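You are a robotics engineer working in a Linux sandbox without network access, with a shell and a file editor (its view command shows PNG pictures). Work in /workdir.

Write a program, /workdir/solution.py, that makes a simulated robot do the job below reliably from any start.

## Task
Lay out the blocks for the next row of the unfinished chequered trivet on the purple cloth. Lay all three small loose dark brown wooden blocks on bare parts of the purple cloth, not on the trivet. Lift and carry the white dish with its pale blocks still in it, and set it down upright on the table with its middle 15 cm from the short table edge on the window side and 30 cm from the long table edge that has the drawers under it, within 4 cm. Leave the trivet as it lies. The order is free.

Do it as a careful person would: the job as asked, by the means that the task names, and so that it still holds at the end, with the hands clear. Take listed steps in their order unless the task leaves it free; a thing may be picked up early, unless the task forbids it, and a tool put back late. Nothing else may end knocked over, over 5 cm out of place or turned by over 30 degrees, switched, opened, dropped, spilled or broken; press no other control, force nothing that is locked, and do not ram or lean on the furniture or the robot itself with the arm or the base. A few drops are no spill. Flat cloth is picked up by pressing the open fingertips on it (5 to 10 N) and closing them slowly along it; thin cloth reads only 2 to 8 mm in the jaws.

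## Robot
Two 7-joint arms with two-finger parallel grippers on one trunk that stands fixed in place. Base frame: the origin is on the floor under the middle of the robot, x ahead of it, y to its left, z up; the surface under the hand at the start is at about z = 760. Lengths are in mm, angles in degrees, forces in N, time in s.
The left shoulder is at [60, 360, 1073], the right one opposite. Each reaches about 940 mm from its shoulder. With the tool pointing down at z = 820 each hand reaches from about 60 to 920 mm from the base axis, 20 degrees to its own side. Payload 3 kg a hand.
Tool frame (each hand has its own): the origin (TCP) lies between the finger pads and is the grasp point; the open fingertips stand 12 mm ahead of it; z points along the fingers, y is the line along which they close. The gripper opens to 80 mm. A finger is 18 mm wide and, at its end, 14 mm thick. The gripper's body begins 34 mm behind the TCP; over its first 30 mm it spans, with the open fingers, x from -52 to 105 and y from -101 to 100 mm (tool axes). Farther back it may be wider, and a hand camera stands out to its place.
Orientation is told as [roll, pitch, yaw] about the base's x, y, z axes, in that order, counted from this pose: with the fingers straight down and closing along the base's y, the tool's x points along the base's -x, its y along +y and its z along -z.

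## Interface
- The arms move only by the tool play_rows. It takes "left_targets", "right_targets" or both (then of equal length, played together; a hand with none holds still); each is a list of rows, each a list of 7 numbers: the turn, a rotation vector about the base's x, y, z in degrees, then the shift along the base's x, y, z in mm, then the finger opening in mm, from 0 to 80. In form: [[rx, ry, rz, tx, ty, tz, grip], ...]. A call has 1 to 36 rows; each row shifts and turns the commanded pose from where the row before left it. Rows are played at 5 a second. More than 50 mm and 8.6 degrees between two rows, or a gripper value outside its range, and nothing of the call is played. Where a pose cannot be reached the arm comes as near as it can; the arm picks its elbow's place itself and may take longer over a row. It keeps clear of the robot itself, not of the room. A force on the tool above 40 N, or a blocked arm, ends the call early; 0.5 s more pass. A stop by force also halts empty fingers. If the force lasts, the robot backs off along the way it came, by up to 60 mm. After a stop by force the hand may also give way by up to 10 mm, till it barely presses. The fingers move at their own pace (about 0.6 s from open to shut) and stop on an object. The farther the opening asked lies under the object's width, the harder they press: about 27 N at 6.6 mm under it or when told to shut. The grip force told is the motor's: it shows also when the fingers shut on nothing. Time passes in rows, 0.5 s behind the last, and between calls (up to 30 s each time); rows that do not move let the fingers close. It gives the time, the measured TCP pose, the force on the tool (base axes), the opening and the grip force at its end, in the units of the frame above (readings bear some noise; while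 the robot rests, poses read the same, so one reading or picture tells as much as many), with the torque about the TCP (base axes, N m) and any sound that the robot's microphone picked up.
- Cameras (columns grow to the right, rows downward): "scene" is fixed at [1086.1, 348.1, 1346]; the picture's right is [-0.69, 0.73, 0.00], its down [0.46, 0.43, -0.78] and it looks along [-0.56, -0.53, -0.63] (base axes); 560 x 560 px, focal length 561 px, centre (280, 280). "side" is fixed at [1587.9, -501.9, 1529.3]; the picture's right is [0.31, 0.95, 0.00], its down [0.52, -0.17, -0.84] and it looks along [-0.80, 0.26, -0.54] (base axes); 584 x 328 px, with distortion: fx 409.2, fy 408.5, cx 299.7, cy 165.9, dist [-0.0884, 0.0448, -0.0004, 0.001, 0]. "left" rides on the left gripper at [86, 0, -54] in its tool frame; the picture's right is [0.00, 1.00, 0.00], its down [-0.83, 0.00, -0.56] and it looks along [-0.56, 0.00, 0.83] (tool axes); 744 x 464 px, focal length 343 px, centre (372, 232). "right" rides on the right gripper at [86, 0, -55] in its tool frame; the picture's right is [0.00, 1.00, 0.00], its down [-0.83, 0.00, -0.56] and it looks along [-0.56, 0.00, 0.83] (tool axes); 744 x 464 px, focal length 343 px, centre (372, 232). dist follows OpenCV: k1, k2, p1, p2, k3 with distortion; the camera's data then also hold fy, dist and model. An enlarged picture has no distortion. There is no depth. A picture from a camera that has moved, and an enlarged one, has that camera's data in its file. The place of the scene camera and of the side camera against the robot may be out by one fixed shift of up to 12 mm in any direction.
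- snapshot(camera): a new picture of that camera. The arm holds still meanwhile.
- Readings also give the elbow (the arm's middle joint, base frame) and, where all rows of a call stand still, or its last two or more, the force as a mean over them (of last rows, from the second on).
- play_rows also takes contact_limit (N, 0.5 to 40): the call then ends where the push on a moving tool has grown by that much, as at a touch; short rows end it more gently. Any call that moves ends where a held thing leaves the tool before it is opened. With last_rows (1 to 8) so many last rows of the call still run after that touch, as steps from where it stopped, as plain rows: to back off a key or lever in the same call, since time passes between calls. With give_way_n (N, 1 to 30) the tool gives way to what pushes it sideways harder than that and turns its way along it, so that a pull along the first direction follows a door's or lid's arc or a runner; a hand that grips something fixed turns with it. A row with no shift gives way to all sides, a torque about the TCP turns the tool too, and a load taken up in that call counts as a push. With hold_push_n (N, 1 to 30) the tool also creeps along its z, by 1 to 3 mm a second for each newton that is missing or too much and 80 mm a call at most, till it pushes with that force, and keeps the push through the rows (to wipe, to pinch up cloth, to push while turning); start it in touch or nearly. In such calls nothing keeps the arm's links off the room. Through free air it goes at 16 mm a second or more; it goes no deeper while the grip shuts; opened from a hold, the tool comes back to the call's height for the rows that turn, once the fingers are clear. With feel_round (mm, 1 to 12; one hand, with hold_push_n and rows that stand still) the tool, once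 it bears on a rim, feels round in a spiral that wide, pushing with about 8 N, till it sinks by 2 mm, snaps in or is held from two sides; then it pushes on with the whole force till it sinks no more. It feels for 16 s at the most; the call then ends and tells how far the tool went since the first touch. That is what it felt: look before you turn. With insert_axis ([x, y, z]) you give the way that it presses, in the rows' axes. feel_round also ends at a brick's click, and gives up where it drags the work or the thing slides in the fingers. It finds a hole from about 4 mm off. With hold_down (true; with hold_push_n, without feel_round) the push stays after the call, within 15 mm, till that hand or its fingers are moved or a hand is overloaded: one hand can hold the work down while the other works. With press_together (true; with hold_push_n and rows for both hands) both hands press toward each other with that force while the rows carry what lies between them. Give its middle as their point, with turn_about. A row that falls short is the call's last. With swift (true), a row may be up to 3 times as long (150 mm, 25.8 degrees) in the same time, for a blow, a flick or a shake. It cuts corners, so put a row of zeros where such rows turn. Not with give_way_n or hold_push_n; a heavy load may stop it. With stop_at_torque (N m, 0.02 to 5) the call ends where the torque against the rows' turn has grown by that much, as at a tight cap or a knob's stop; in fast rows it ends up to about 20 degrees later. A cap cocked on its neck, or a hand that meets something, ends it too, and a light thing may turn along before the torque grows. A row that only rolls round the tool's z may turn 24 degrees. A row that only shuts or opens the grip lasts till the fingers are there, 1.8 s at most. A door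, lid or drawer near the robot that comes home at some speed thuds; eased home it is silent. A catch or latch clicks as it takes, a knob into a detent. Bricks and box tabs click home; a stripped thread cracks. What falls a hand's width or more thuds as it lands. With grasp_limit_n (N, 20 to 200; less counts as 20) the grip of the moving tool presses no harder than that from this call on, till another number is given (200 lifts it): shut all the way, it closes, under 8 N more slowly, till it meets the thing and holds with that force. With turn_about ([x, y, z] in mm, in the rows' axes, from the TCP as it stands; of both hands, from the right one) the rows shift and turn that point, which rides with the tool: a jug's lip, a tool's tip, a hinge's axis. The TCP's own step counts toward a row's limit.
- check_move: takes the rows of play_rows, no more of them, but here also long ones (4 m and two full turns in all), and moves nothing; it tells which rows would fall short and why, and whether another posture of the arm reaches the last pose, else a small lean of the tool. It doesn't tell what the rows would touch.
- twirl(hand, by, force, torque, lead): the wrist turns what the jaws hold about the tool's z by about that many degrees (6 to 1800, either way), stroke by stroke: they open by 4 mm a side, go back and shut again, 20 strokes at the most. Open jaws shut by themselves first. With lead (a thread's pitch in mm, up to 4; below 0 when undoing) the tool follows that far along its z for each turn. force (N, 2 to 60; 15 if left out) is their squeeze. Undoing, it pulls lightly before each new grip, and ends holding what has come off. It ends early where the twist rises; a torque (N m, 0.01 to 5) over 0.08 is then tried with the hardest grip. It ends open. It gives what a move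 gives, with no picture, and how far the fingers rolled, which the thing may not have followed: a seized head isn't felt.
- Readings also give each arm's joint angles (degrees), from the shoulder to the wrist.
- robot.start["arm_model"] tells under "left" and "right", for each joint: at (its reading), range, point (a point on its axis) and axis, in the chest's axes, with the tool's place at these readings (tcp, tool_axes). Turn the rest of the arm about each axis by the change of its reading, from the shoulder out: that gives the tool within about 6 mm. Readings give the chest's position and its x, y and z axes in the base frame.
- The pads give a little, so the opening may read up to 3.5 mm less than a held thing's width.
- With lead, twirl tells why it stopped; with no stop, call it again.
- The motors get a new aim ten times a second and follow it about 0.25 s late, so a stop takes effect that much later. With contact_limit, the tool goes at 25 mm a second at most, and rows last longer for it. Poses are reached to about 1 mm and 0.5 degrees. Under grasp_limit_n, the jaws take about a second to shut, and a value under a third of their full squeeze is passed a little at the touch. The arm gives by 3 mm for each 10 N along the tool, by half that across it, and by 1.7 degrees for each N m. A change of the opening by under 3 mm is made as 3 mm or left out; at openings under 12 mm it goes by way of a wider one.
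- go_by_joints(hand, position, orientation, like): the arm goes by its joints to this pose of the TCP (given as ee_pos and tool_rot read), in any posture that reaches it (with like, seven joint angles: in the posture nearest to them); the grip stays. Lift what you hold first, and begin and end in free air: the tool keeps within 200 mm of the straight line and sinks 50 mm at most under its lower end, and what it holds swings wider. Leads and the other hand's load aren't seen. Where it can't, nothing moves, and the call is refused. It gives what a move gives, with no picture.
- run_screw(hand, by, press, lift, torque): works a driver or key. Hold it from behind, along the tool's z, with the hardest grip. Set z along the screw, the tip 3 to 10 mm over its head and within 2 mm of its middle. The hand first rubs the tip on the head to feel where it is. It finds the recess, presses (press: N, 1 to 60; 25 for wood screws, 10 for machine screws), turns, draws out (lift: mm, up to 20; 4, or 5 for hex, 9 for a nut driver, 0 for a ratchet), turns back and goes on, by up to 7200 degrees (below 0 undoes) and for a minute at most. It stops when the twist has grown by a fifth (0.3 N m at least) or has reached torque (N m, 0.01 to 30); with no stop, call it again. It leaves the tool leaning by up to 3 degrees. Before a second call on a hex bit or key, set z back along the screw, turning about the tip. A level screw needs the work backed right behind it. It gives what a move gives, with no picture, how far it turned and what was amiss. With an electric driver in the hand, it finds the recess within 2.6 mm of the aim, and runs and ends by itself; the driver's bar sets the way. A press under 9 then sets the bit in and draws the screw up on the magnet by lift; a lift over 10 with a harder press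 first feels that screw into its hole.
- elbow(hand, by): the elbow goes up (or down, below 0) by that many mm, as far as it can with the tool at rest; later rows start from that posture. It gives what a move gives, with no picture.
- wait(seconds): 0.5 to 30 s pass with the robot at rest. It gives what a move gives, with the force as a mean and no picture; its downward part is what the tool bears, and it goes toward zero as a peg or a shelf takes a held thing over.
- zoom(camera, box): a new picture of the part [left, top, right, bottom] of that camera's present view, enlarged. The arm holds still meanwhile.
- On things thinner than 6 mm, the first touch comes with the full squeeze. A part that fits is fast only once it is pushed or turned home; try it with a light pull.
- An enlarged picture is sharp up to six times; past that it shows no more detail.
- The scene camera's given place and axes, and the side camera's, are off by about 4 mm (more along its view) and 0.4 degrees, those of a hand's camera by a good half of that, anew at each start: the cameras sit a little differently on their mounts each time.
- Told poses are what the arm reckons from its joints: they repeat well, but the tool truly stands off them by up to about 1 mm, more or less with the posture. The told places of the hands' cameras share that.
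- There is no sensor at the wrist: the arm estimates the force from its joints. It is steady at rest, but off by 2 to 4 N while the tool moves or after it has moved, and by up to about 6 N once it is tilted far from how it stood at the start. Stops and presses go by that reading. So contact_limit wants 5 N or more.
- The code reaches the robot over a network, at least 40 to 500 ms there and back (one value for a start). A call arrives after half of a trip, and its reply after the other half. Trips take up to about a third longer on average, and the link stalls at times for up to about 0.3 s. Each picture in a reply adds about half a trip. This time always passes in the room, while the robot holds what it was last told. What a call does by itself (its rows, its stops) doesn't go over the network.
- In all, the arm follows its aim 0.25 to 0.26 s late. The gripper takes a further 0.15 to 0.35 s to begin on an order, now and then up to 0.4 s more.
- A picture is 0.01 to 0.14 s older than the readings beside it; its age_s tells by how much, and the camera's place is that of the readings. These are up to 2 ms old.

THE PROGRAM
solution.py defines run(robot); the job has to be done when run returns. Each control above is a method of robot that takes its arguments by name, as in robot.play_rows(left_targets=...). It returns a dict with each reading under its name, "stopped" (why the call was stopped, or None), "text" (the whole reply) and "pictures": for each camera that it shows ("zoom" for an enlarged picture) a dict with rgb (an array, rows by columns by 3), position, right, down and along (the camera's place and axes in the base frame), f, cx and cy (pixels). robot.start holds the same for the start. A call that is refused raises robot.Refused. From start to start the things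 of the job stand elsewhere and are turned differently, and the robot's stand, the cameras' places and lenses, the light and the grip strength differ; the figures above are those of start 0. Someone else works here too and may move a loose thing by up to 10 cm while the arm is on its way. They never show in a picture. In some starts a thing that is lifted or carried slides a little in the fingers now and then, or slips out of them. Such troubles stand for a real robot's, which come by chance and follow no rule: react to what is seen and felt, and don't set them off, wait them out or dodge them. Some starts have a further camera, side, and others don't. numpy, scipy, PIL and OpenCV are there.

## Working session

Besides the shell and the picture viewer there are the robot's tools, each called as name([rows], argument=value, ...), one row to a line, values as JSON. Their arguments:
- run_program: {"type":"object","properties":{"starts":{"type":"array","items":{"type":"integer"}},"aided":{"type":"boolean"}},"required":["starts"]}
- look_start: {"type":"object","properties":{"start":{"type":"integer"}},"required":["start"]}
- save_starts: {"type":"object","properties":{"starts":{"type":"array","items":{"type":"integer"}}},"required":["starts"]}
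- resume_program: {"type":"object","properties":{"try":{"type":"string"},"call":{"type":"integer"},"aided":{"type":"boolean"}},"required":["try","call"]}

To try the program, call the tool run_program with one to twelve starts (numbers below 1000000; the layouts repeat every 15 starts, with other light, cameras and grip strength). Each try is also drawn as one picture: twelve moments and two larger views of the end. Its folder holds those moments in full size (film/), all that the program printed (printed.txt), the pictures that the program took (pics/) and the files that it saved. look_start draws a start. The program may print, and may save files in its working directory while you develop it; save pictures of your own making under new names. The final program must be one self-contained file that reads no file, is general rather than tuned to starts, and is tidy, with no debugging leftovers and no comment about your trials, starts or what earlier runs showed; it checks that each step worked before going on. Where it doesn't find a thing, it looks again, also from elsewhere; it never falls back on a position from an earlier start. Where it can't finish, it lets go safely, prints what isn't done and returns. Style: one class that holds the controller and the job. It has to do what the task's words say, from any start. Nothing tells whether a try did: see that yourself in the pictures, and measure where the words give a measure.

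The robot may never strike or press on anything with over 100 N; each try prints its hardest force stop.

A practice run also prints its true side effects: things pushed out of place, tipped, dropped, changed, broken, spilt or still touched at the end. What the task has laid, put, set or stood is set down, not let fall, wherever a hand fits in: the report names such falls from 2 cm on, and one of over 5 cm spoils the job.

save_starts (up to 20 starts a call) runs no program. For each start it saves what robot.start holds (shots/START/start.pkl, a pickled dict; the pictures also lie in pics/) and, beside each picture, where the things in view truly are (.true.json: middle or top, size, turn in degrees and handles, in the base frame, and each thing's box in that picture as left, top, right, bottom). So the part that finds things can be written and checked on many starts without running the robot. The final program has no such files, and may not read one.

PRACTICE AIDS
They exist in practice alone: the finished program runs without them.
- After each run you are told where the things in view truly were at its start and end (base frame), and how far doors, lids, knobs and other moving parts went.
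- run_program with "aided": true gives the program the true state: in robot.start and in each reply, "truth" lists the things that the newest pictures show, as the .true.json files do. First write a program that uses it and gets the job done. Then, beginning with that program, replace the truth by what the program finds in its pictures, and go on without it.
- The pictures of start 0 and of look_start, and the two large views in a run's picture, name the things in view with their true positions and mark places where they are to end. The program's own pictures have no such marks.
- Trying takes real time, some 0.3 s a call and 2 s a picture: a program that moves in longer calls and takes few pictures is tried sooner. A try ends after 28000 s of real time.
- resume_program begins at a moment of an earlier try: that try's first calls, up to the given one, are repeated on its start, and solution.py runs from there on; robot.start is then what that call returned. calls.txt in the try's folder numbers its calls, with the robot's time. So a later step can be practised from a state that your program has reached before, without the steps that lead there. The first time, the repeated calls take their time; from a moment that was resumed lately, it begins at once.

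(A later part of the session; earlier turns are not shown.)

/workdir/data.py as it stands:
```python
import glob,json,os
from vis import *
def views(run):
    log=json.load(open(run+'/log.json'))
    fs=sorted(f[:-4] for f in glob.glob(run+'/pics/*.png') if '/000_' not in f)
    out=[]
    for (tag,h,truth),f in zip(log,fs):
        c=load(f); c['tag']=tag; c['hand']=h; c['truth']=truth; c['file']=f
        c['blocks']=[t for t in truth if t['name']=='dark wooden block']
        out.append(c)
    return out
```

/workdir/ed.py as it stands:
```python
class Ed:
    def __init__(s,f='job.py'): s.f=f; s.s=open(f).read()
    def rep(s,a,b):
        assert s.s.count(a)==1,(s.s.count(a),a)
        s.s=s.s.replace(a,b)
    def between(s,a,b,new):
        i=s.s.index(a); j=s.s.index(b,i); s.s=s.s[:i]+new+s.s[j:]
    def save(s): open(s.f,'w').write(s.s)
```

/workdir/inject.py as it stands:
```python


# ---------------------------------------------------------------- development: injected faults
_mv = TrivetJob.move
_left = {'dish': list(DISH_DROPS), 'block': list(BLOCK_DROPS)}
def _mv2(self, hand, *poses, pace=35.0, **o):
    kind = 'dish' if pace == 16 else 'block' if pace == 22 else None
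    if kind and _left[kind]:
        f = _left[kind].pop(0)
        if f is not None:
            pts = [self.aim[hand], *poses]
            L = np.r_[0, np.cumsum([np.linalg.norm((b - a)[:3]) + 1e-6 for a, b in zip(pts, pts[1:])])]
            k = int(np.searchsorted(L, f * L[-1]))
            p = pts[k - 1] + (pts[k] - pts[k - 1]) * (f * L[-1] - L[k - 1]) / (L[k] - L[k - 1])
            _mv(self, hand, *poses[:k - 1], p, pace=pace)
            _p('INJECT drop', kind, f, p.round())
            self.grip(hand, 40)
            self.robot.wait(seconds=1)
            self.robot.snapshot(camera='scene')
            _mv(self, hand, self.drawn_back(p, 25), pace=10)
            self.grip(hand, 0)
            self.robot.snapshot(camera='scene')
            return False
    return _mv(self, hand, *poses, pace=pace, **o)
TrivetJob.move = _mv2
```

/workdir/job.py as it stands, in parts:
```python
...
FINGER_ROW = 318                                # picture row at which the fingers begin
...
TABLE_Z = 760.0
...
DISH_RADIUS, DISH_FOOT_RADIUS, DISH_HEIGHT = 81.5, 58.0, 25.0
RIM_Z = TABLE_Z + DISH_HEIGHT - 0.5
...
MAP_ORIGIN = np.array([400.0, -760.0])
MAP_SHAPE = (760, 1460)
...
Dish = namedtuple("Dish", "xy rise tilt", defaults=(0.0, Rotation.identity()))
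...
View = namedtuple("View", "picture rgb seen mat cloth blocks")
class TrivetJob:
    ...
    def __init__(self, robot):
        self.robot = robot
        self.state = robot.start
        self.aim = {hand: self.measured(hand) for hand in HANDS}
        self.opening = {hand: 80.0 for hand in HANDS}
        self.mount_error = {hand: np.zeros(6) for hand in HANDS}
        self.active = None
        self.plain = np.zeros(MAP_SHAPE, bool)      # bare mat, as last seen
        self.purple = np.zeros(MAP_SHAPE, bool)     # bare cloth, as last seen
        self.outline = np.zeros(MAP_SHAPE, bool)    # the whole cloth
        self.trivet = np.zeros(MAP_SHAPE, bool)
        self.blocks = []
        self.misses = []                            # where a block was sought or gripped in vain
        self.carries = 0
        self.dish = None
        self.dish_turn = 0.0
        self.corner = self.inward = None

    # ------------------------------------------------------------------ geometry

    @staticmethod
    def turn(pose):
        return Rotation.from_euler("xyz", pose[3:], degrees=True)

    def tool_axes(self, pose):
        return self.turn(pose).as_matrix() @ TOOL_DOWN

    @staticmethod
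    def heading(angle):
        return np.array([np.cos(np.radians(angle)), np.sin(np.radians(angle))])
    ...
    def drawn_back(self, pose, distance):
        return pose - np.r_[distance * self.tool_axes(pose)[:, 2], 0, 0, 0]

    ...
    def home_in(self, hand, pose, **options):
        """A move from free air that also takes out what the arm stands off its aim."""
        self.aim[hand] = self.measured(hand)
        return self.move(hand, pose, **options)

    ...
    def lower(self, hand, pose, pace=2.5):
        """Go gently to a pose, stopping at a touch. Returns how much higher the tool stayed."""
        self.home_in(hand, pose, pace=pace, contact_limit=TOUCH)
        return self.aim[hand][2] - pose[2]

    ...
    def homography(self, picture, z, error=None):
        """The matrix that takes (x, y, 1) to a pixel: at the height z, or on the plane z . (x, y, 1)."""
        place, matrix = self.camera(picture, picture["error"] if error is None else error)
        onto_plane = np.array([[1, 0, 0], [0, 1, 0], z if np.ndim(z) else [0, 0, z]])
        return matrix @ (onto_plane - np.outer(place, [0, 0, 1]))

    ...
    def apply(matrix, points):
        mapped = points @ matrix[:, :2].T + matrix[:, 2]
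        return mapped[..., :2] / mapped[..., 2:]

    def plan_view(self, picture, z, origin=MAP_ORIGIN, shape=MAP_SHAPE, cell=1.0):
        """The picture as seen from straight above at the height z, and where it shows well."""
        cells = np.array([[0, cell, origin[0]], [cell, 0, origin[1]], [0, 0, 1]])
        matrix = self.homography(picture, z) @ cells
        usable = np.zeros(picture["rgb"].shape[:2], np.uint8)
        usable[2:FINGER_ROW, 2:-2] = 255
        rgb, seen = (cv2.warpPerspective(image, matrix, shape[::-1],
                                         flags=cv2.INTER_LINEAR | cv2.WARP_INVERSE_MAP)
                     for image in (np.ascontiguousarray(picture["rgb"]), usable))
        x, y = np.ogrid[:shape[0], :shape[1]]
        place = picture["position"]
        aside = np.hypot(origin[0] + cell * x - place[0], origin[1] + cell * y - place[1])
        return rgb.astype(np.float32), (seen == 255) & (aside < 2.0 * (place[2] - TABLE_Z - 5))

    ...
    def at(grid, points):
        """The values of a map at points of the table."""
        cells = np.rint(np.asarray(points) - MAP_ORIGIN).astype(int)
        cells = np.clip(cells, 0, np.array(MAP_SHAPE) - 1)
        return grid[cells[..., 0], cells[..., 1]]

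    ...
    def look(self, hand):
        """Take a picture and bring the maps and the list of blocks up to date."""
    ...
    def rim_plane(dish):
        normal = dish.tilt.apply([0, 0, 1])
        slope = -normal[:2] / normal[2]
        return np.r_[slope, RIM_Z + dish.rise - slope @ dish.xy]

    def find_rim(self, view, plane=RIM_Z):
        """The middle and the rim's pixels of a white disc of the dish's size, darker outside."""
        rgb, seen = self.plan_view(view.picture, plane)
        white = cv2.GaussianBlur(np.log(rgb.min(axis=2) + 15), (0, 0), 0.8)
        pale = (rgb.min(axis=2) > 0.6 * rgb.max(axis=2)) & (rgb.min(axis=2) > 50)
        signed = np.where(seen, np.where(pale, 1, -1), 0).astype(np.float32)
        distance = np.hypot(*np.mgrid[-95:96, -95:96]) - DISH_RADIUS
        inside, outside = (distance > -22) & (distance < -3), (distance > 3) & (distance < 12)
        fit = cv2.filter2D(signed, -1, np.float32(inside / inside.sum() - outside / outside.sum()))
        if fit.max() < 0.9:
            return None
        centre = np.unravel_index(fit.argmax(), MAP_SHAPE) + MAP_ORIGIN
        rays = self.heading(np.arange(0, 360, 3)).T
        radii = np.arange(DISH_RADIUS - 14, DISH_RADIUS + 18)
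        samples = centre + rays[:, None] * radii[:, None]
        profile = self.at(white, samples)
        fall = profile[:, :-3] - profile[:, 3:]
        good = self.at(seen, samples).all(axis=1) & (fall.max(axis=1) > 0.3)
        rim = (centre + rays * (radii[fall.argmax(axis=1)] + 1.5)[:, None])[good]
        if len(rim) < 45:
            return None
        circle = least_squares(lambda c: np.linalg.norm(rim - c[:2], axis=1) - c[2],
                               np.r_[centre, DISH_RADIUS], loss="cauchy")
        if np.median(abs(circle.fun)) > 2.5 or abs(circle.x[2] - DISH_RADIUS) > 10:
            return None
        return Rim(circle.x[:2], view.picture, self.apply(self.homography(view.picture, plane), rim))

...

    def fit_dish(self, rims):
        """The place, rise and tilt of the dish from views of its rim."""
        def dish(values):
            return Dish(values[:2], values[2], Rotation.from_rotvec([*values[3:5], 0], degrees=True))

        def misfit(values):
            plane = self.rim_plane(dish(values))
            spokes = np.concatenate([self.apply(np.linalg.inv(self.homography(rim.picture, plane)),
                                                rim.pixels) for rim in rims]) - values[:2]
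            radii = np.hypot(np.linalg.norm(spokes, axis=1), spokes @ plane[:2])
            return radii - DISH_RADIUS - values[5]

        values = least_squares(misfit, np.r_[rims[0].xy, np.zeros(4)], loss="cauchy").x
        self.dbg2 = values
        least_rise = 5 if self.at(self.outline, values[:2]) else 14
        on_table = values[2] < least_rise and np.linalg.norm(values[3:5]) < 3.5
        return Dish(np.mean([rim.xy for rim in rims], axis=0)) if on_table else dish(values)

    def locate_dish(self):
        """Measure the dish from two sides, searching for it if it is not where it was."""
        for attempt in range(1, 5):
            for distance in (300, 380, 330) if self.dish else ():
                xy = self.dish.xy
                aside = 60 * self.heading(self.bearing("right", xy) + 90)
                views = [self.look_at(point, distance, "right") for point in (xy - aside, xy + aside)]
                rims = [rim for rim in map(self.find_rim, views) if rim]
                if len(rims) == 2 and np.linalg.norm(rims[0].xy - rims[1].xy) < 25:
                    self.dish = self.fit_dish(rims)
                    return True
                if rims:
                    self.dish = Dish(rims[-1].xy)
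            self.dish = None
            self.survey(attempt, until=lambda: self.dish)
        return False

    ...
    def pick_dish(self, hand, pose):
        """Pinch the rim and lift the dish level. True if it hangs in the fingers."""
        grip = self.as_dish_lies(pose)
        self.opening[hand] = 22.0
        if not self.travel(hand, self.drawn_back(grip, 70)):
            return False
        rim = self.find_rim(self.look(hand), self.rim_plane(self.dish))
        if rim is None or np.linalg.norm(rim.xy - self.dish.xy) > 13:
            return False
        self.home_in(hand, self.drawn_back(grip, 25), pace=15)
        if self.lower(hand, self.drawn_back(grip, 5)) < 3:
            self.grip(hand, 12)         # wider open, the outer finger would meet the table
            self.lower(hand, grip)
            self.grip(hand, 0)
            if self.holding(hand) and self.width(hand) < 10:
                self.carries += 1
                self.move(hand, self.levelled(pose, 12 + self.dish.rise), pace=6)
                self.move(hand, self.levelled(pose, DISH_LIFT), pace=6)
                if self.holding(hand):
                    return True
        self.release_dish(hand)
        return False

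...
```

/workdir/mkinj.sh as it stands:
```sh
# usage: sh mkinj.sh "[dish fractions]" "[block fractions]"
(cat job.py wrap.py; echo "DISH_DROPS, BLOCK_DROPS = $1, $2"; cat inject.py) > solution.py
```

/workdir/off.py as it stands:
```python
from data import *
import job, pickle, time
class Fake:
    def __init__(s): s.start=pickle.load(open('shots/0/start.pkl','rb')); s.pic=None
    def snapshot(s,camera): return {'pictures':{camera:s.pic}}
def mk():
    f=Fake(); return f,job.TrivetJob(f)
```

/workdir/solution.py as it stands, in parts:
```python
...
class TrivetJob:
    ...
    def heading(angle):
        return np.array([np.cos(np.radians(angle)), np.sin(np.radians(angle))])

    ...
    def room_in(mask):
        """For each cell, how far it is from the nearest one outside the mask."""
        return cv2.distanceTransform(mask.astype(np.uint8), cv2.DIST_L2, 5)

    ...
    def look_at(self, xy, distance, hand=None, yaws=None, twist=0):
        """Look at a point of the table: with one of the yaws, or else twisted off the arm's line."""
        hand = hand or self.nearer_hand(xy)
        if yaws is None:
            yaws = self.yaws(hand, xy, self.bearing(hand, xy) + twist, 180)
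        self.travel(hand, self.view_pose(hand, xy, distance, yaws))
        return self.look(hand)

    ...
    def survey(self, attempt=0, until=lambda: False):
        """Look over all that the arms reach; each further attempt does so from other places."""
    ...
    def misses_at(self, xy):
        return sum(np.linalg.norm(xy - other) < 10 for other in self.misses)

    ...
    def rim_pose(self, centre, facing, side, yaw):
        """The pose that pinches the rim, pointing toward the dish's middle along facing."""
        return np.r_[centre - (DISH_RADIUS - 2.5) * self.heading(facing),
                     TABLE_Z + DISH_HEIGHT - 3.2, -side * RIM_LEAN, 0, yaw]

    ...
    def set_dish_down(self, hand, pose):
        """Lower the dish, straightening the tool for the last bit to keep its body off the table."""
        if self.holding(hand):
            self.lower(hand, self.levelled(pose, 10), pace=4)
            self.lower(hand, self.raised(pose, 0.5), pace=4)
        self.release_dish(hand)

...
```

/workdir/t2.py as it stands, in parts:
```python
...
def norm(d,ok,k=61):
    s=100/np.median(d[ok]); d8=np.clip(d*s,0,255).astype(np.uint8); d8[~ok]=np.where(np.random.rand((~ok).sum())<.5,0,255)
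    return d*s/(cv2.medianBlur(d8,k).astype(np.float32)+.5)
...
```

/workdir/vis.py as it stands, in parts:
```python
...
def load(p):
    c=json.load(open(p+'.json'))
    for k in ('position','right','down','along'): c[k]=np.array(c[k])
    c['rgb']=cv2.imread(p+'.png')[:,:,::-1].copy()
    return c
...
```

View /workdir/v/a.png

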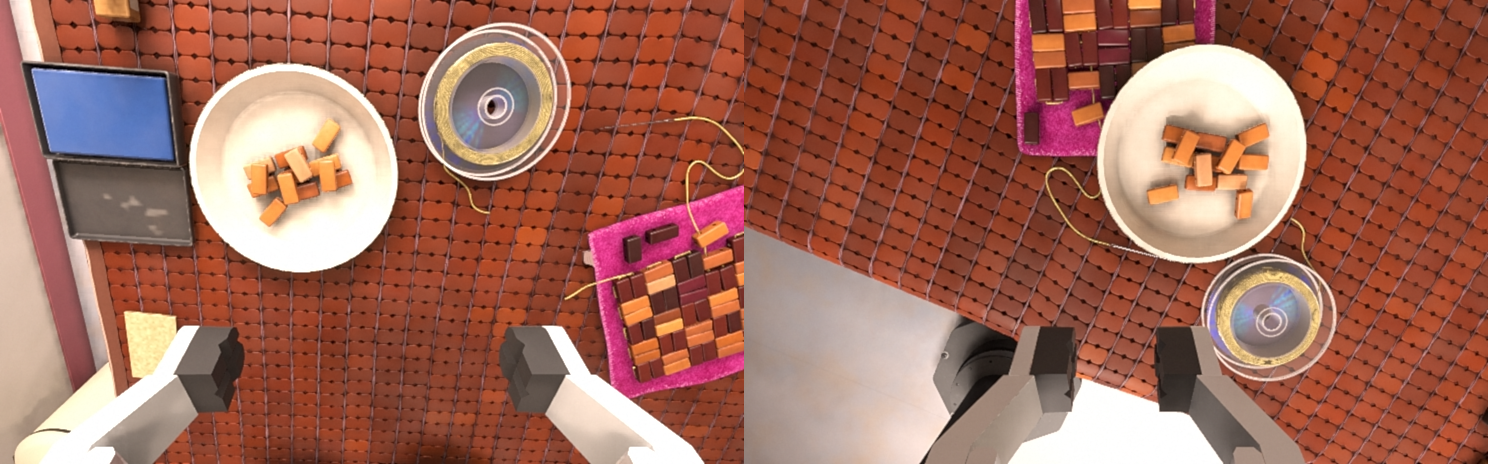

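```bash
cd /workdir; cat > e4.py <<'EOF'
from ed import Ed
e=Ed()
e.between('    def plan_view(','    @staticmethod\n    def at(','''    def plan_view(self, picture, z, origin=MAP_ORIGIN, shape=MAP_SHAPE, cell=1.0, slant=2.0):
        """The picture as seen from straight above at the height z, and where it shows well."""
        cells = np.array([[0, cell, origin[0]], [cell, 0, origin[1]], [0, 0, 1]])
        matrix = self.homography(picture, z) @ cells
        usable = np.zeros(picture["rgb"].shape[:2], np.uint8)
        usable[2:FINGER_ROW, 2:-2] = 255
        rgb, seen = (cv2.warpPerspective(image, matrix, shape[::-1],
                                         flags=cv2.INTER_LINEAR | cv2.WARP_INVERSE_MAP)
                     for image in (np.ascontiguousarray(picture["rgb"]), usable))
        x, y = np.ogrid[:shape[0], :shape[1]]
        place = picture["position"]
        aside = np.hypot(origin[0] + cell * x - place[0], origin[1] + cell * y - place[1])
        return rgb.astype(np.float32), (seen == 255) & (aside < slant * (place[2] - TABLE_Z))

''')
e.rep('def find_rim(self, view, plane=RIM_Z):','def find_rim(self, view, plane=RIM_Z, slant=2.0):')
e.rep('self.plan_view(view.picture, plane)','self.plan_view(view.picture, plane, slant=slant)')
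e.rep('self.find_rim(self.look(hand), self.rim_plane(self.dish))','self.find_rim(self.look(hand), self.rim_plane(self.dish), slant=3.5)')
e.between('    def fit_dish(','    def locate_dish(','''    def fit_dish(self, rims):
        """The place, rise and tilt of the dish from views of its rim."""
        def radii(dish):
            plane = self.rim_plane(dish)
            spokes = np.concatenate([self.apply(np.linalg.inv(self.homography(rim.picture, plane)),
                                                rim.pixels) for rim in rims]) - dish.xy
            return np.hypot(np.linalg.norm(spokes, axis=1), spokes @ plane[:2])

        def dish_of(values):
            return Dish(values[:2], values[2], Rotation.from_rotvec([*values[3:], 0], degrees=True))

        standing = Dish(np.mean([rim.xy for rim in rims], axis=0))
        dish = dish_of(least_squares(lambda values: radii(dish_of(values)) - self.rim_radius,
                                     np.r_[standing.xy, 0, 0, 0], loss="cauchy").x)
        tilt = dish.tilt.magnitude()
        self.dbg2 = [dish, self.rim_radius]
        if np.degrees(tilt) < 3.5 and dish.rise < (5 if self.at(self.outline, dish.xy) else 14):
            self.rim_radius = np.median(radii(standing))
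            return standing
        return dish._replace(rise=max(dish.rise, DISH_FOOT_RADIUS * np.sin(tilt) - 1))

''')
e.rep('''        self.dish_turn = 0.0
''','''        self.dish_turn = 0.0
        self.rim_radius = DISH_RADIUS + 1           # as the pictures show it
''')
e.save()
EOF
python e4.py; cat > t10.py <<'EOF'
import sys,glob,re
from off import *
import job
from scipy.spatial.transform import Rotation as R
np.set_printoptions(suppress=True,precision=1)
f,J=mk(); n=0
for run,lo in (('021_start1000',0),('020_start1000',0)):
  for fn in sorted(glob.glob(f'runs/{run}/pics/*t.png')):
    if 'scene' in fn: continue
    c=load(fn[:-4])
    if c['position'][2]>915: continue
    c['error']=np.zeros(6); k=int(fn.split('/')[-1][:3])
    d=job.Dish(np.array([751,-369.])) if c['position'][1]<-200 else job.Dish(np.array([782.5,-99]),6,R.from_rotvec([6.2,-2.5,0],degrees=True)) if k<390 else job.Dish(np.array([771,-22.]),10,R.from_rotvec([5.3,-8.3,0],degrees=True))
    rs=[J.find_rim(job.View(c,*[None]*5),J.rim_plane(d),s) for s in (2,3.5)]
    n+=1
    if n%3==0: print(fn[-13:],c['position'],[r and ((r.xy-d.xy).round(1),len(r.pixels)) for r in rs])
EOF
OMP_NUM_THREADS=1 python t10.py
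```

```text
/199_left.png [608.6 -82.1 884.7] [(array([-1.7, -3.4]), 45), (array([-1.7, -3. ]), 77)]
/226_left.png [607.1 -80.4 882.9] [None, (array([-2.3, -2.5]), 78)]
/253_left.png [610.9 -79.3 883.6] [None, (array([-1.9, -2.3]), 76)]
/379_left.png [609.8 -83.5 886. ] [(array([-1.2, -3. ]), 48), (array([-1.5, -2.7]), 77)]
/415_left.png [600.7  25.4 873. ] [None, (array([-3.9, -3.7]), 74)]
/442_left.png [613.   51.5 876.8] [None, (array([-2.5, -3.1]), 74)]
/473_left.png [599.7  26.  876.4] [None, (array([-3.2, -1.8]), 75)]
/500_left.png [600.3  26.  875.2] [None, (array([-2.5, -3.9]), 75)]
121_right.png [ 592.4 -426.5  889.1] [(array([-3.9,  0.2]), 62), (array([-3.8,  0. ]), 79)]
171_right.png [ 597.5 -440.3  888.3] [(array([-6.3, -1.9]), 63), (array([-6.3, -2.1]), 78)]
220_right.png [ 596.8 -439.3  887.2] [(array([-5.4, -5.7]), 59), (array([-5.5, -5.7]), 77)]
268_right.png [ 588.2 -422.5  887.9] [(array([-6.1, -5.7]), 60), (array([-6.2, -5.7]), 78)]
316_right.png [ 583.3 -400.   887.3] [(array([-3.9,  6. ]), 54), (array([-4.1,  5.8]), 78)]
363_right.png [ 587.3 -394.4  887.2] [(array([-2. ,  6.2]), 56), (array([-1.7,  6.7]), 78)]
411_right.png [ 592.7 -420.3  887.3] [(array([-2.6,  2. ]), 58), (array([-2.7,  1.7]), 78)]
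```

```bash
cd /workdir; cat > e5.py <<'EOF'
from ed import Ed
e=Ed()
e.rep('''                    cost = turned + 100 * (turned > 25) + askew / 10 + 20 * sunk - room
''','''                    cost = (turned + 100 * (turned > 25) + askew / 10 + 20 * sunk - room
                            + 15 * self.misses_at(start[:2]))
''')
e.rep('''                self.set_dish_down(hand, np.r_[here[:2], end[2:5], here[5]])
''','''                self.set_dish_down(hand, np.r_[here[:2], end[2:5], here[5]])
            else:
                self.misses.append(start[:2])
''')
e.rep("# where a block was sought or gripped in vain","# where a thing was sought or gripped in vain")
e.save()
EOF
python e5.py; sh mkinj.sh "[0.55, 0.3]" "[]"; python -c "import ast;ast.parse(open('solution.py').read())"
```

```text
(no output)
```

resume_program(try="014_start1003", call=90)

```text
start 1003: the program ran to its end; ended at 482 s after 131 calls; force stops 0; side effects: none; picture: runs/022_start1003/film.png
truly, at the start (base frame, mm): dark wooden block middle [661.0, 47.0, 764.0], turned -29.0 degrees; microfibre cloth middle [850.0, -45.0, 761.0], its own corners [[910.0, 65.0, 762.0], [727.0, -11.0, 762.0], [789.0, -157.0, 762.0], [974.0, -76.0, 762.0]], 100% lying open; dark wooden block middle [725.0, 83.0, 764.0], turned 108.0 degrees; dark wooden block middle [622.0, 106.0, 764.0], turned -169.0 degrees; white dish middle [750.0, -420.0, 772.0], turned 180.0 degrees; bamboo mat top [1300.0, -210.0, 760.0], turned -180.0 degrees; line spool middle [686.0, -268.0, 771.0], turned 180.0 degrees; spool line middle [745.0, -283.0, 764.0]; pale wooden block middle [717.0, -397.0, 768.0], turned -32.0 degrees; pale wooden block middle [748.0, -394.0, 776.0], turned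 8.0 degrees; pale wooden block middle [740.0, -397.0, 768.0], turned -69.0 degrees; pale wooden block middle [741.0, -417.0, 776.0], turned 32.0 degrees; threading needle middle [690.0, -142.0, 761.0], turned -80.0 degrees; pale wooden block middle [753.0, -387.0, 768.0], turned -68.0 degrees; pale wooden block middle [736.0, -425.0, 768.0], turned -69.0 degrees; pale wooden block middle [751.0, -422.0, 768.0], turned -66.0 degrees
truly, at the end (base frame, mm): dark wooden block middle [809.0, -114.0, 766.0], turned 23.0 degrees; microfibre cloth middle [850.0, -45.0, 761.0], its own corners [[910.0, 65.0, 762.0], [727.0, -11.0, 762.0], [788.0, -156.0, 762.0], [974.0, -76.0, 762.0]], 100% lying open; dark wooden block middle [761.0, -19.0, 767.0], turned 20.0 degrees; dark wooden block middle [796.0, -95.0, 766.0], turned 125.0 degrees; white dish middle [704.0, 120.0, 772.0], turned 168.0 degrees; bamboo mat top [1300.0, -210.0, 760.0], turned -180.0 degrees; rubber stamp middle [615.0, -550.0, 797.0], turned -180.0 degrees; ink pad middle [750.0, -570.0, 768.0], turned -90.0 degrees; line spool middle [686.0, -268.0, 771.0], turned 180.0 degrees
truly, parts that move: block pair turns from 0 (shut) to 16 (open) degrees: -1.5 at the start, -1.5 to -1.5 on the way, -1.5 at the end; block pair turns from 0 (shut) to 16 (open) degrees: 0 at the start, 0 to 0.1 on the way, 0.1 at the end; block pair turns from 0 (shut) to 16 (open) degrees: -0.1 at the start, -0.1 to -0 on the way, -0 at the end; block pair turns from 0 (shut) to 16 (open) degrees: 0.1 at the start, 0.1 to 0.1 on the way, 0.1 at the end; block pair turns from 0 (shut) to 16 (open) degrees: 0.1 at the start, 0.1 to 0.1 on the way, 0.1 at the end; block pair turns from 0 (shut) to 16 (open) degrees: 0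 at the start, 0 to 0.1 on the way, 0.1 at the end; block pair turns from 0 (shut) to 16 (open) degrees: -0.1 at the start, -0.1 to -0 on the way, -0 at the end; block pair turns from 0 (shut) to 16 (open) degrees: -0.1 at the start, -0.1 to -0 on the way, -0 at the end
Not done: 1 of the dark blocks were not seen on the cloth.
```

```bash
cd /workdir; python tr.py 022_start1003 0 | cut -c1-170 | tail -n +6 | head -30
```

```text
#42 lay_blocks = 1
#47 fit_dish = Dish([ 751.7 -421 ],0,[0 0 0]) [Dish([ 751.7 -421.2],-5.1,[ 0.3 -2.1 0 ]), 82.5]
#47 plan_dish = [right, [ 677.4 -394 781.8 -32 0 70 ], [632.3 147.2 781.8 -32 0 70 ]]
#47 dish_route = arr 760,-398 797,-330 853,-262 831,-195 761,-128 726,-60 716,7 710,75
#56 pick_dish = True
INJECT drop dish 0.55 [ 701. -116.  818.  -36.    0.   70.]
#72 fit_dish = Dish([ 777.7 -147.2],4.7,[ 3.8 -3.4 0 ]) [Dish([ 777.7 -147.2],4.7,[ 3.8 -3.4 0 ]), 81.6]
#72 plan_dish = [left, [717.2 -96.4 781.8 -32 0 50 ], [646 171 781.8 -32 0 50 ]]
#72 dish_route = arr 775,-136 766,-103 757,-69 748,-36 739,-2 730,31 721,64 712,98
#83 pick_dish = True
INJECT drop dish 0.3 [696. -16. 818. -36.   0.  50.]
#100 fit_dish = Dish([762.4 -71.1],10.1,[ 4.3 -10.2 0 ]) [Dish([762.4 -71.1],5.7,[ 4.3 -10.2 0 ]), 81.6]
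#100 plan_dish = [left, [711.6 -10.6 781.8 -32 0 40 ], [655.8 180.7 781.8 -32 0 40 ]]
#100 dish_route = arr 760,-63 753,-39 746,-15 739,9 732,33 725,56 718,80 711,104
#110 pick_dish = True
#124 fit_dish = Dish([704.6 118.9],0,[0 0 0]) [Dish([705 119.3],-3.5,[ 1 -2.3 0 ]), 81.6]
#124 move_dish = True
#126 choose_spot = None
#126 lay_blocks = 1
#130 fit_dish = Dish([704.6 119 ],0,[0 0 0]) [Dish([705.6 119.7],-4.4,[ 1.2 -1.9 0 ]), 81.9]
#130 move_dish = True
```

```bash
cd /workdir; cat > e6.py <<'EOF'
from ed import Ed
e=Ed()
e.rep('''        if np.degrees(tilt) < 3.5 and dish.rise < (5 if self.at(self.outline, dish.xy) else 14):
''','''        over_cloth = self.at(self.room_in(~self.outline), dish.xy) < DISH_FOOT_RADIUS
        most_tilt, most_rise = (2.5, 5) if over_cloth else (6, 14)
        if np.degrees(tilt) < most_tilt and dish.rise < most_rise:
''')
e.between('    def locate_dish(','    def rim_pose(','''    def locate_dish(self):
        """Measure the dish from three sides, searching for it if it is not where it was."""
        for attempt in range(1, 5):
            for distance in (300, 380, 330) if self.dish else ():
                xy, bearing = self.dish.xy, self.bearing("right", self.dish.xy)
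                views = [self.look_at(xy + 70 * self.heading(bearing + way), distance, "right",
                                      twist=way + 90) for way in (180, 90, -90)]
                rims = [rim for rim in map(self.find_rim, views) if rim]
                if len(rims) > 1 and np.ptp([rim.xy for rim in rims], axis=0).max() < 25:
                    self.dish = self.fit_dish(rims)
                    return True
                if rims:
                    self.dish = Dish(rims[-1].xy)
            self.dish = None
            self.survey(attempt, until=lambda: self.dish)
        return False

''')
e.save()
EOF
python e6.py; sh mkinj.sh "[]" "[0.5, 0.97, None, 0.05, None, 0.8]"; python -c "import ast;ast.parse(open('solution.py').read())"
```

```text
(no output)
```

resume_program(try="014_start1001", call=1)

```text
start 1001: the program ran to its end; ended at 482 s after 228 calls; force stops 0; side effects: none; picture: runs/023_start1001/film.png
truly, at the start (base frame, mm): dark wooden block middle [677.0, 95.0, 764.0], turned 155.0 degrees; microfibre cloth middle [850.0, -95.0, 761.0], its own corners [[910.0, 15.0, 762.0], [727.0, -61.0, 762.0], [789.0, -207.0, 762.0], [974.0, -126.0, 762.0]], 100% lying open; dark wooden block middle [904.0, 63.0, 764.0], turned 100.0 degrees; dark wooden block middle [749.0, 87.0, 764.0], turned 86.0 degrees; white dish middle [750.0, -470.0, 772.0], turned 180.0 degrees; bamboo mat top [1300.0, -261.0, 760.0], turned 180.0 degrees; threading needle middle [690.0, -193.0, 761.0], turned -80.0 degrees; line spool middle [686.0, -319.0, 771.0], turned 180.0 degrees; working line middle [732.0, -118.0, 762.0]; spool line middle [745.0, -333.0, 764.0]; outer strung block middle [778.0, -102.0, 766.0], turned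 -48.0 degrees; block pair middle [787.0, -67.0, 767.0], turned to -0.1 degrees (shut 0.0, open 16.0); inner strung block middle [801.0, -89.0, 766.0], turned -62.0 degrees; block pair middle [811.0, -112.0, 766.0], turned to -0.1 degrees (shut 0.0, open 16.0); block pair middle [823.0, -135.0, 766.0], turned to -0.1 degrees (shut 0.0, open 16.0); pale wooden block middle [716.0, -447.0, 768.0], turned -33.0 degrees
truly, at the end (base frame, mm): dark wooden block middle [794.0, -167.0, 767.0], turned -158.0 degrees; microfibre cloth middle [850.0, -95.0, 761.0], its own corners [[911.0, 15.0, 762.0], [728.0, -60.0, 762.0], [787.0, -204.0, 762.0], [974.0, -127.0, 762.0]], 100% lying open; dark wooden block middle [747.0, -80.0, 768.0], turned 113.0 degrees; dark wooden block middle [775.0, -143.0, 767.0], turned 111.0 degrees; white dish middle [703.0, 64.0, 772.0], turned 173.0 degrees; bamboo mat top [1300.0, -261.0, 760.0], turned 180.0 degrees; rubber stamp middle [615.0, -600.0, 797.0], turned 180.0 degrees; ink pad middle [749.0, -620.0, 768.0], turned -90.0 degrees; line spool middle [686.0, -319.0, 771.0], turned 180.0 degrees; spool line middle [745.0, -333.0, 764.0]
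truly, parts that move: block pair turns from 0 (shut) to 16 (open) degrees: -0.1 at the start, -0.1 to -0 on the way, -0.1 at the end; block pair turns from 0 (shut) to 16 (open) degrees: -0.1 at the start, -0.1 to -0 on the way, -0 at the end; block pair turns from 0 (shut) to 16 (open) degrees: -0.1 at the start, -0.1 to -0 on the way, -0 at the end; block pair turns from 0 (shut) to 16 (open) degrees: -0.1 at the start, -0.1 to -0.1 on the way, -0.1 at the end; block pair turns from 0 (shut) to 16 (open) degrees: -1.5 at the start, -1.5 to -1.5 on the way, -1.5 at the end; block pair turns from 0 (shut) to 16 (open) degrees: 0 at the start, 0 to 0.1 on the way, 0.1 at the end; block pair turns from 0 (shut) to 16 (open) degrees: -0.1 at the start, -0.1 to -0 on the way, -0 at the end; block pair turns from 0 (shut) to 16 (open) degrees: 0.1 at the start, 0.1 to 0.1 on the way, 0.1 at the end
Done: the blocks lie on the cloth and the dish stands at its place.
```

```bash
cd /workdir; python tr.py 023_start1001 0 | cut -c1-150 | tail -n +5 | head -50
```

```text
#43 plan_transfer = [G(right,[675.7 93.4 772 0 0 -21 ],o27,c3), [ 796 -170 772 0 0 23]]
#49 pick_block = 773.5
INJECT drop block 0.5 [707. -73. 792.   0.   0.   7.]
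#56 carry_block = False
#65 plan_transfer = [G(right,[707.6 -74.3 772 0 0 6 ],o27,c1), [ 796 -170 772 0 0 23]]
#71 pick_block = 774.4
INJECT drop block 0.97 [ 791. -170.  792.    0.    0.   23.]
#78 carry_block = False
#88 plan_transfer = [G(right,[748.3 87.4 774.4 0 -21 84 ],o27,c13), [ 774 -146 774.4 0 -21 113 ]]
#95 pick_block = 775.3
#107 plan_transfer = [G(left,[ 899.4 84.7 774.9 0 44 -171 ],o80,c82), [ 710 10 774.9 0 44 -181.1]]
#113 pick_block = 776.1
INJECT drop block 0.05 [ 887.   85.  794.    0.   44. -171.]
#120 carry_block = False
#133 plan_transfer = [G(left,[ 885.4 97.6 775 0 39 -171 ],o63,c43), [ 710 10 775 0 39 -181.7]]
#140 pick_block = 776.0
#153 plan_transfer = [G(right,[710.6 4.7 772 0 0 90 ],o27,c3), [748 -68 772 0 0 23]]
#159 pick_block = 773.7
INJECT drop block 0.8 [729. -68. 792.   0.   0.  23.]
#166 carry_block = False
#175 plan_transfer = [G(right,[729 -66.4 772 0 0 30 ],o27,c0), [746 -84 772 0 0 113]]
#181 pick_block = 776.3
#188 choose_spot = None
#188 lay_blocks = 0
#194 fit_dish = Dish([ 748.8 -471.3],0,[0 0 0]) [Dish([ 748.3 -471.5],1.1,[ 0.2 -0.9 0 ]), 82.5]
#194 plan_dish = [right, [ 674.5 -444.3 781.8 -32 0 70 ], [631 97.1 781.8 -32 0 70 ]]
#194 dish_route = arr 764,-449 811,-380 846,-312 800,-245 743,-178 721,-110 714,-43 709,25
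#203 pick_dish = True
#218 fit_dish = Dish([701.6 63.5],0,[0 0 0]) [Dish([701.5 63.4],-0.5,[ 0.3 -0.2 0 ]), 83.1]
#218 move_dish = True
#220 choose_spot = None
#220 lay_blocks = 0
#226 fit_dish = Dish([701.6 63.6],0,[0 0 0]) [Dish([701.4 63.5],-0.6,[ 0.3 -0.6 0 ]), 83.1]
#226 move_dish = True
```

```bash
cd /workdir; cp job.py job_v3.py; cat > e7.py <<'EOF'
from ed import Ed
import re
e=Ed()
e.s=re.sub(r' +self\.dbg2? = .*\n','',e.s)
e.rep('''        self.home_in(hand, self.drawn_back(grip, 25), pace=15)
        if self.lower(hand, self.drawn_back(grip, 5)) < 3:
''','''        self.lower(hand, self.drawn_back(grip, 25), pace=5)
        if not self.state["stopped"] and self.lower(hand, self.drawn_back(grip, 5)) < 3:
''')
e.rep('''        except self.robot.Refused as refusal:
            print(f"The robot refused a call: {refusal}")
''','''        except Exception as error:
            print(f"The job was broken off: {error!r}")
''')
e.save()
EOF
python e7.py; awk 'length>100 {print FILENAME":"FNR": "$0}' job.py; python -m pyflakes job.py 2>&1 | head; python - <<'EOF'
import re
s=open('/workdir/job.py').read()
for n in re.findall(r'def (\w+)',s)+re.findall(r'\b[A-Z][A-Z_]{2,}\b',s):
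    if len(re.findall(r'\b'+n+r'\b',s))<2: print('unused',n)
EOF
```

```text
job.py:142:         along, across = (abs((points - xy) @ self.heading(angle + turn)) + inset for turn in (0, 90))
job.py:143:         return np.hypot(np.maximum(along - BLOCK_LENGTH / 2, 0), np.maximum(across - BLOCK_WIDTH / 2, 0))
job.py:226:         """The matrix that takes (x, y, 1) to a pixel: at the height z, or on the plane z . (x, y, 1)."""
job.py:324:             pose[:3] = np.r_[xy, TABLE_Z] - self.tool_axes(pose) @ (CAMERA_AT + distance * SIGHT_LINE)
job.py:332:         """Look at a point of the table: with one of the yaws, or else twisted off the arm's line."""
job.py:411:         """Measure the corner between the short edge before the robot and the long edge at its left."""
job.py:419:             brown = self.morph((red > 1.4 * np.maximum(green, blue)) & view.seen, cv2.MORPH_CLOSE, 9)
job.py:436:         return MAP_ORIGIN + [front, np.argwhere(strip[0])[:, 1].max() if strip else MAP_SHAPE[1] / 2]
job.py:452:     # ------------------------------------------------------------------ finding the cloth and blocks
job.py:466:             outline = cv2.fillConvexPoly(np.zeros(MAP_SHAPE, np.uint8), cv2.convexHull(cells), 1) > 0
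job.py:492:         """A block-likeness in which the cloth and its hem count as nothing, dark things on it fully."""
job.py:548:             fit = cv2.matchTemplate(tone, np.float32(top / top.sum() - ring / ring.sum()), cv2.TM_CCORR)
job.py:560:         return block if block.contrast > 0.23 and even and dark and free and whole and apart else None
job.py:575:                  if not self.is_laid(block) and self.misses_at(block.xy) < 6 and min(distances(block)) < 950]
job.py:629:             margin = np.minimum(self.at(bare, block).min(axis=1), self.at(clear, fingers).min(axis=1))
job.py:653:             margin, _ = self.roomiest(np.minimum(np.minimum(room, room[i]), gaps[i]), gaps, count - 1)
job.py:665:         """The poses in which a hand with this pitch reaches a spot with the tool along the angle."""
job.py:690:             gap = min([self.gap_to_block(tips, other.xy, other.angle).min() for other in others] + [9])
job.py:707:         """A grasp and the pose to carry it to: on the spot, or else where the other hand gets at it."""
job.py:747:             if not self.state["stopped"] and BLOCK_HEIGHT - 3 < self.width(hand) < grasp.width + 2.5:
job.py:764:         tips = np.concatenate([self.fingertips(pose[:2], pose[5], self.width(hand)) for pose in poses])
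job.py:860:         return Rim(circle.x[:2], view.picture, self.apply(self.homography(view.picture, plane), rim))
job.py:926:             return self.rectangle(centre - out * self.heading(facing), facing, length, width, across)
job.py:933:         """The hand and the rim poses for the dish here and at the goal, with the most room round."""
job.py:1004:         """Lower the dish, straightening the tool for the last bit to keep its body off the table."""
job.py:1017:         goal = self.corner + np.linalg.solve(self.inward, [DISH_FROM_SHORT_EDGE, DISH_FROM_LONG_EDGE])
python3.13: No module named pyflakes
unused __init__
unused INTER_LINEAR
unused WARP_INVERSE_MAP
unused TM_CCOEFF_NORMED
unused TM_CCORR
unused TCP
```

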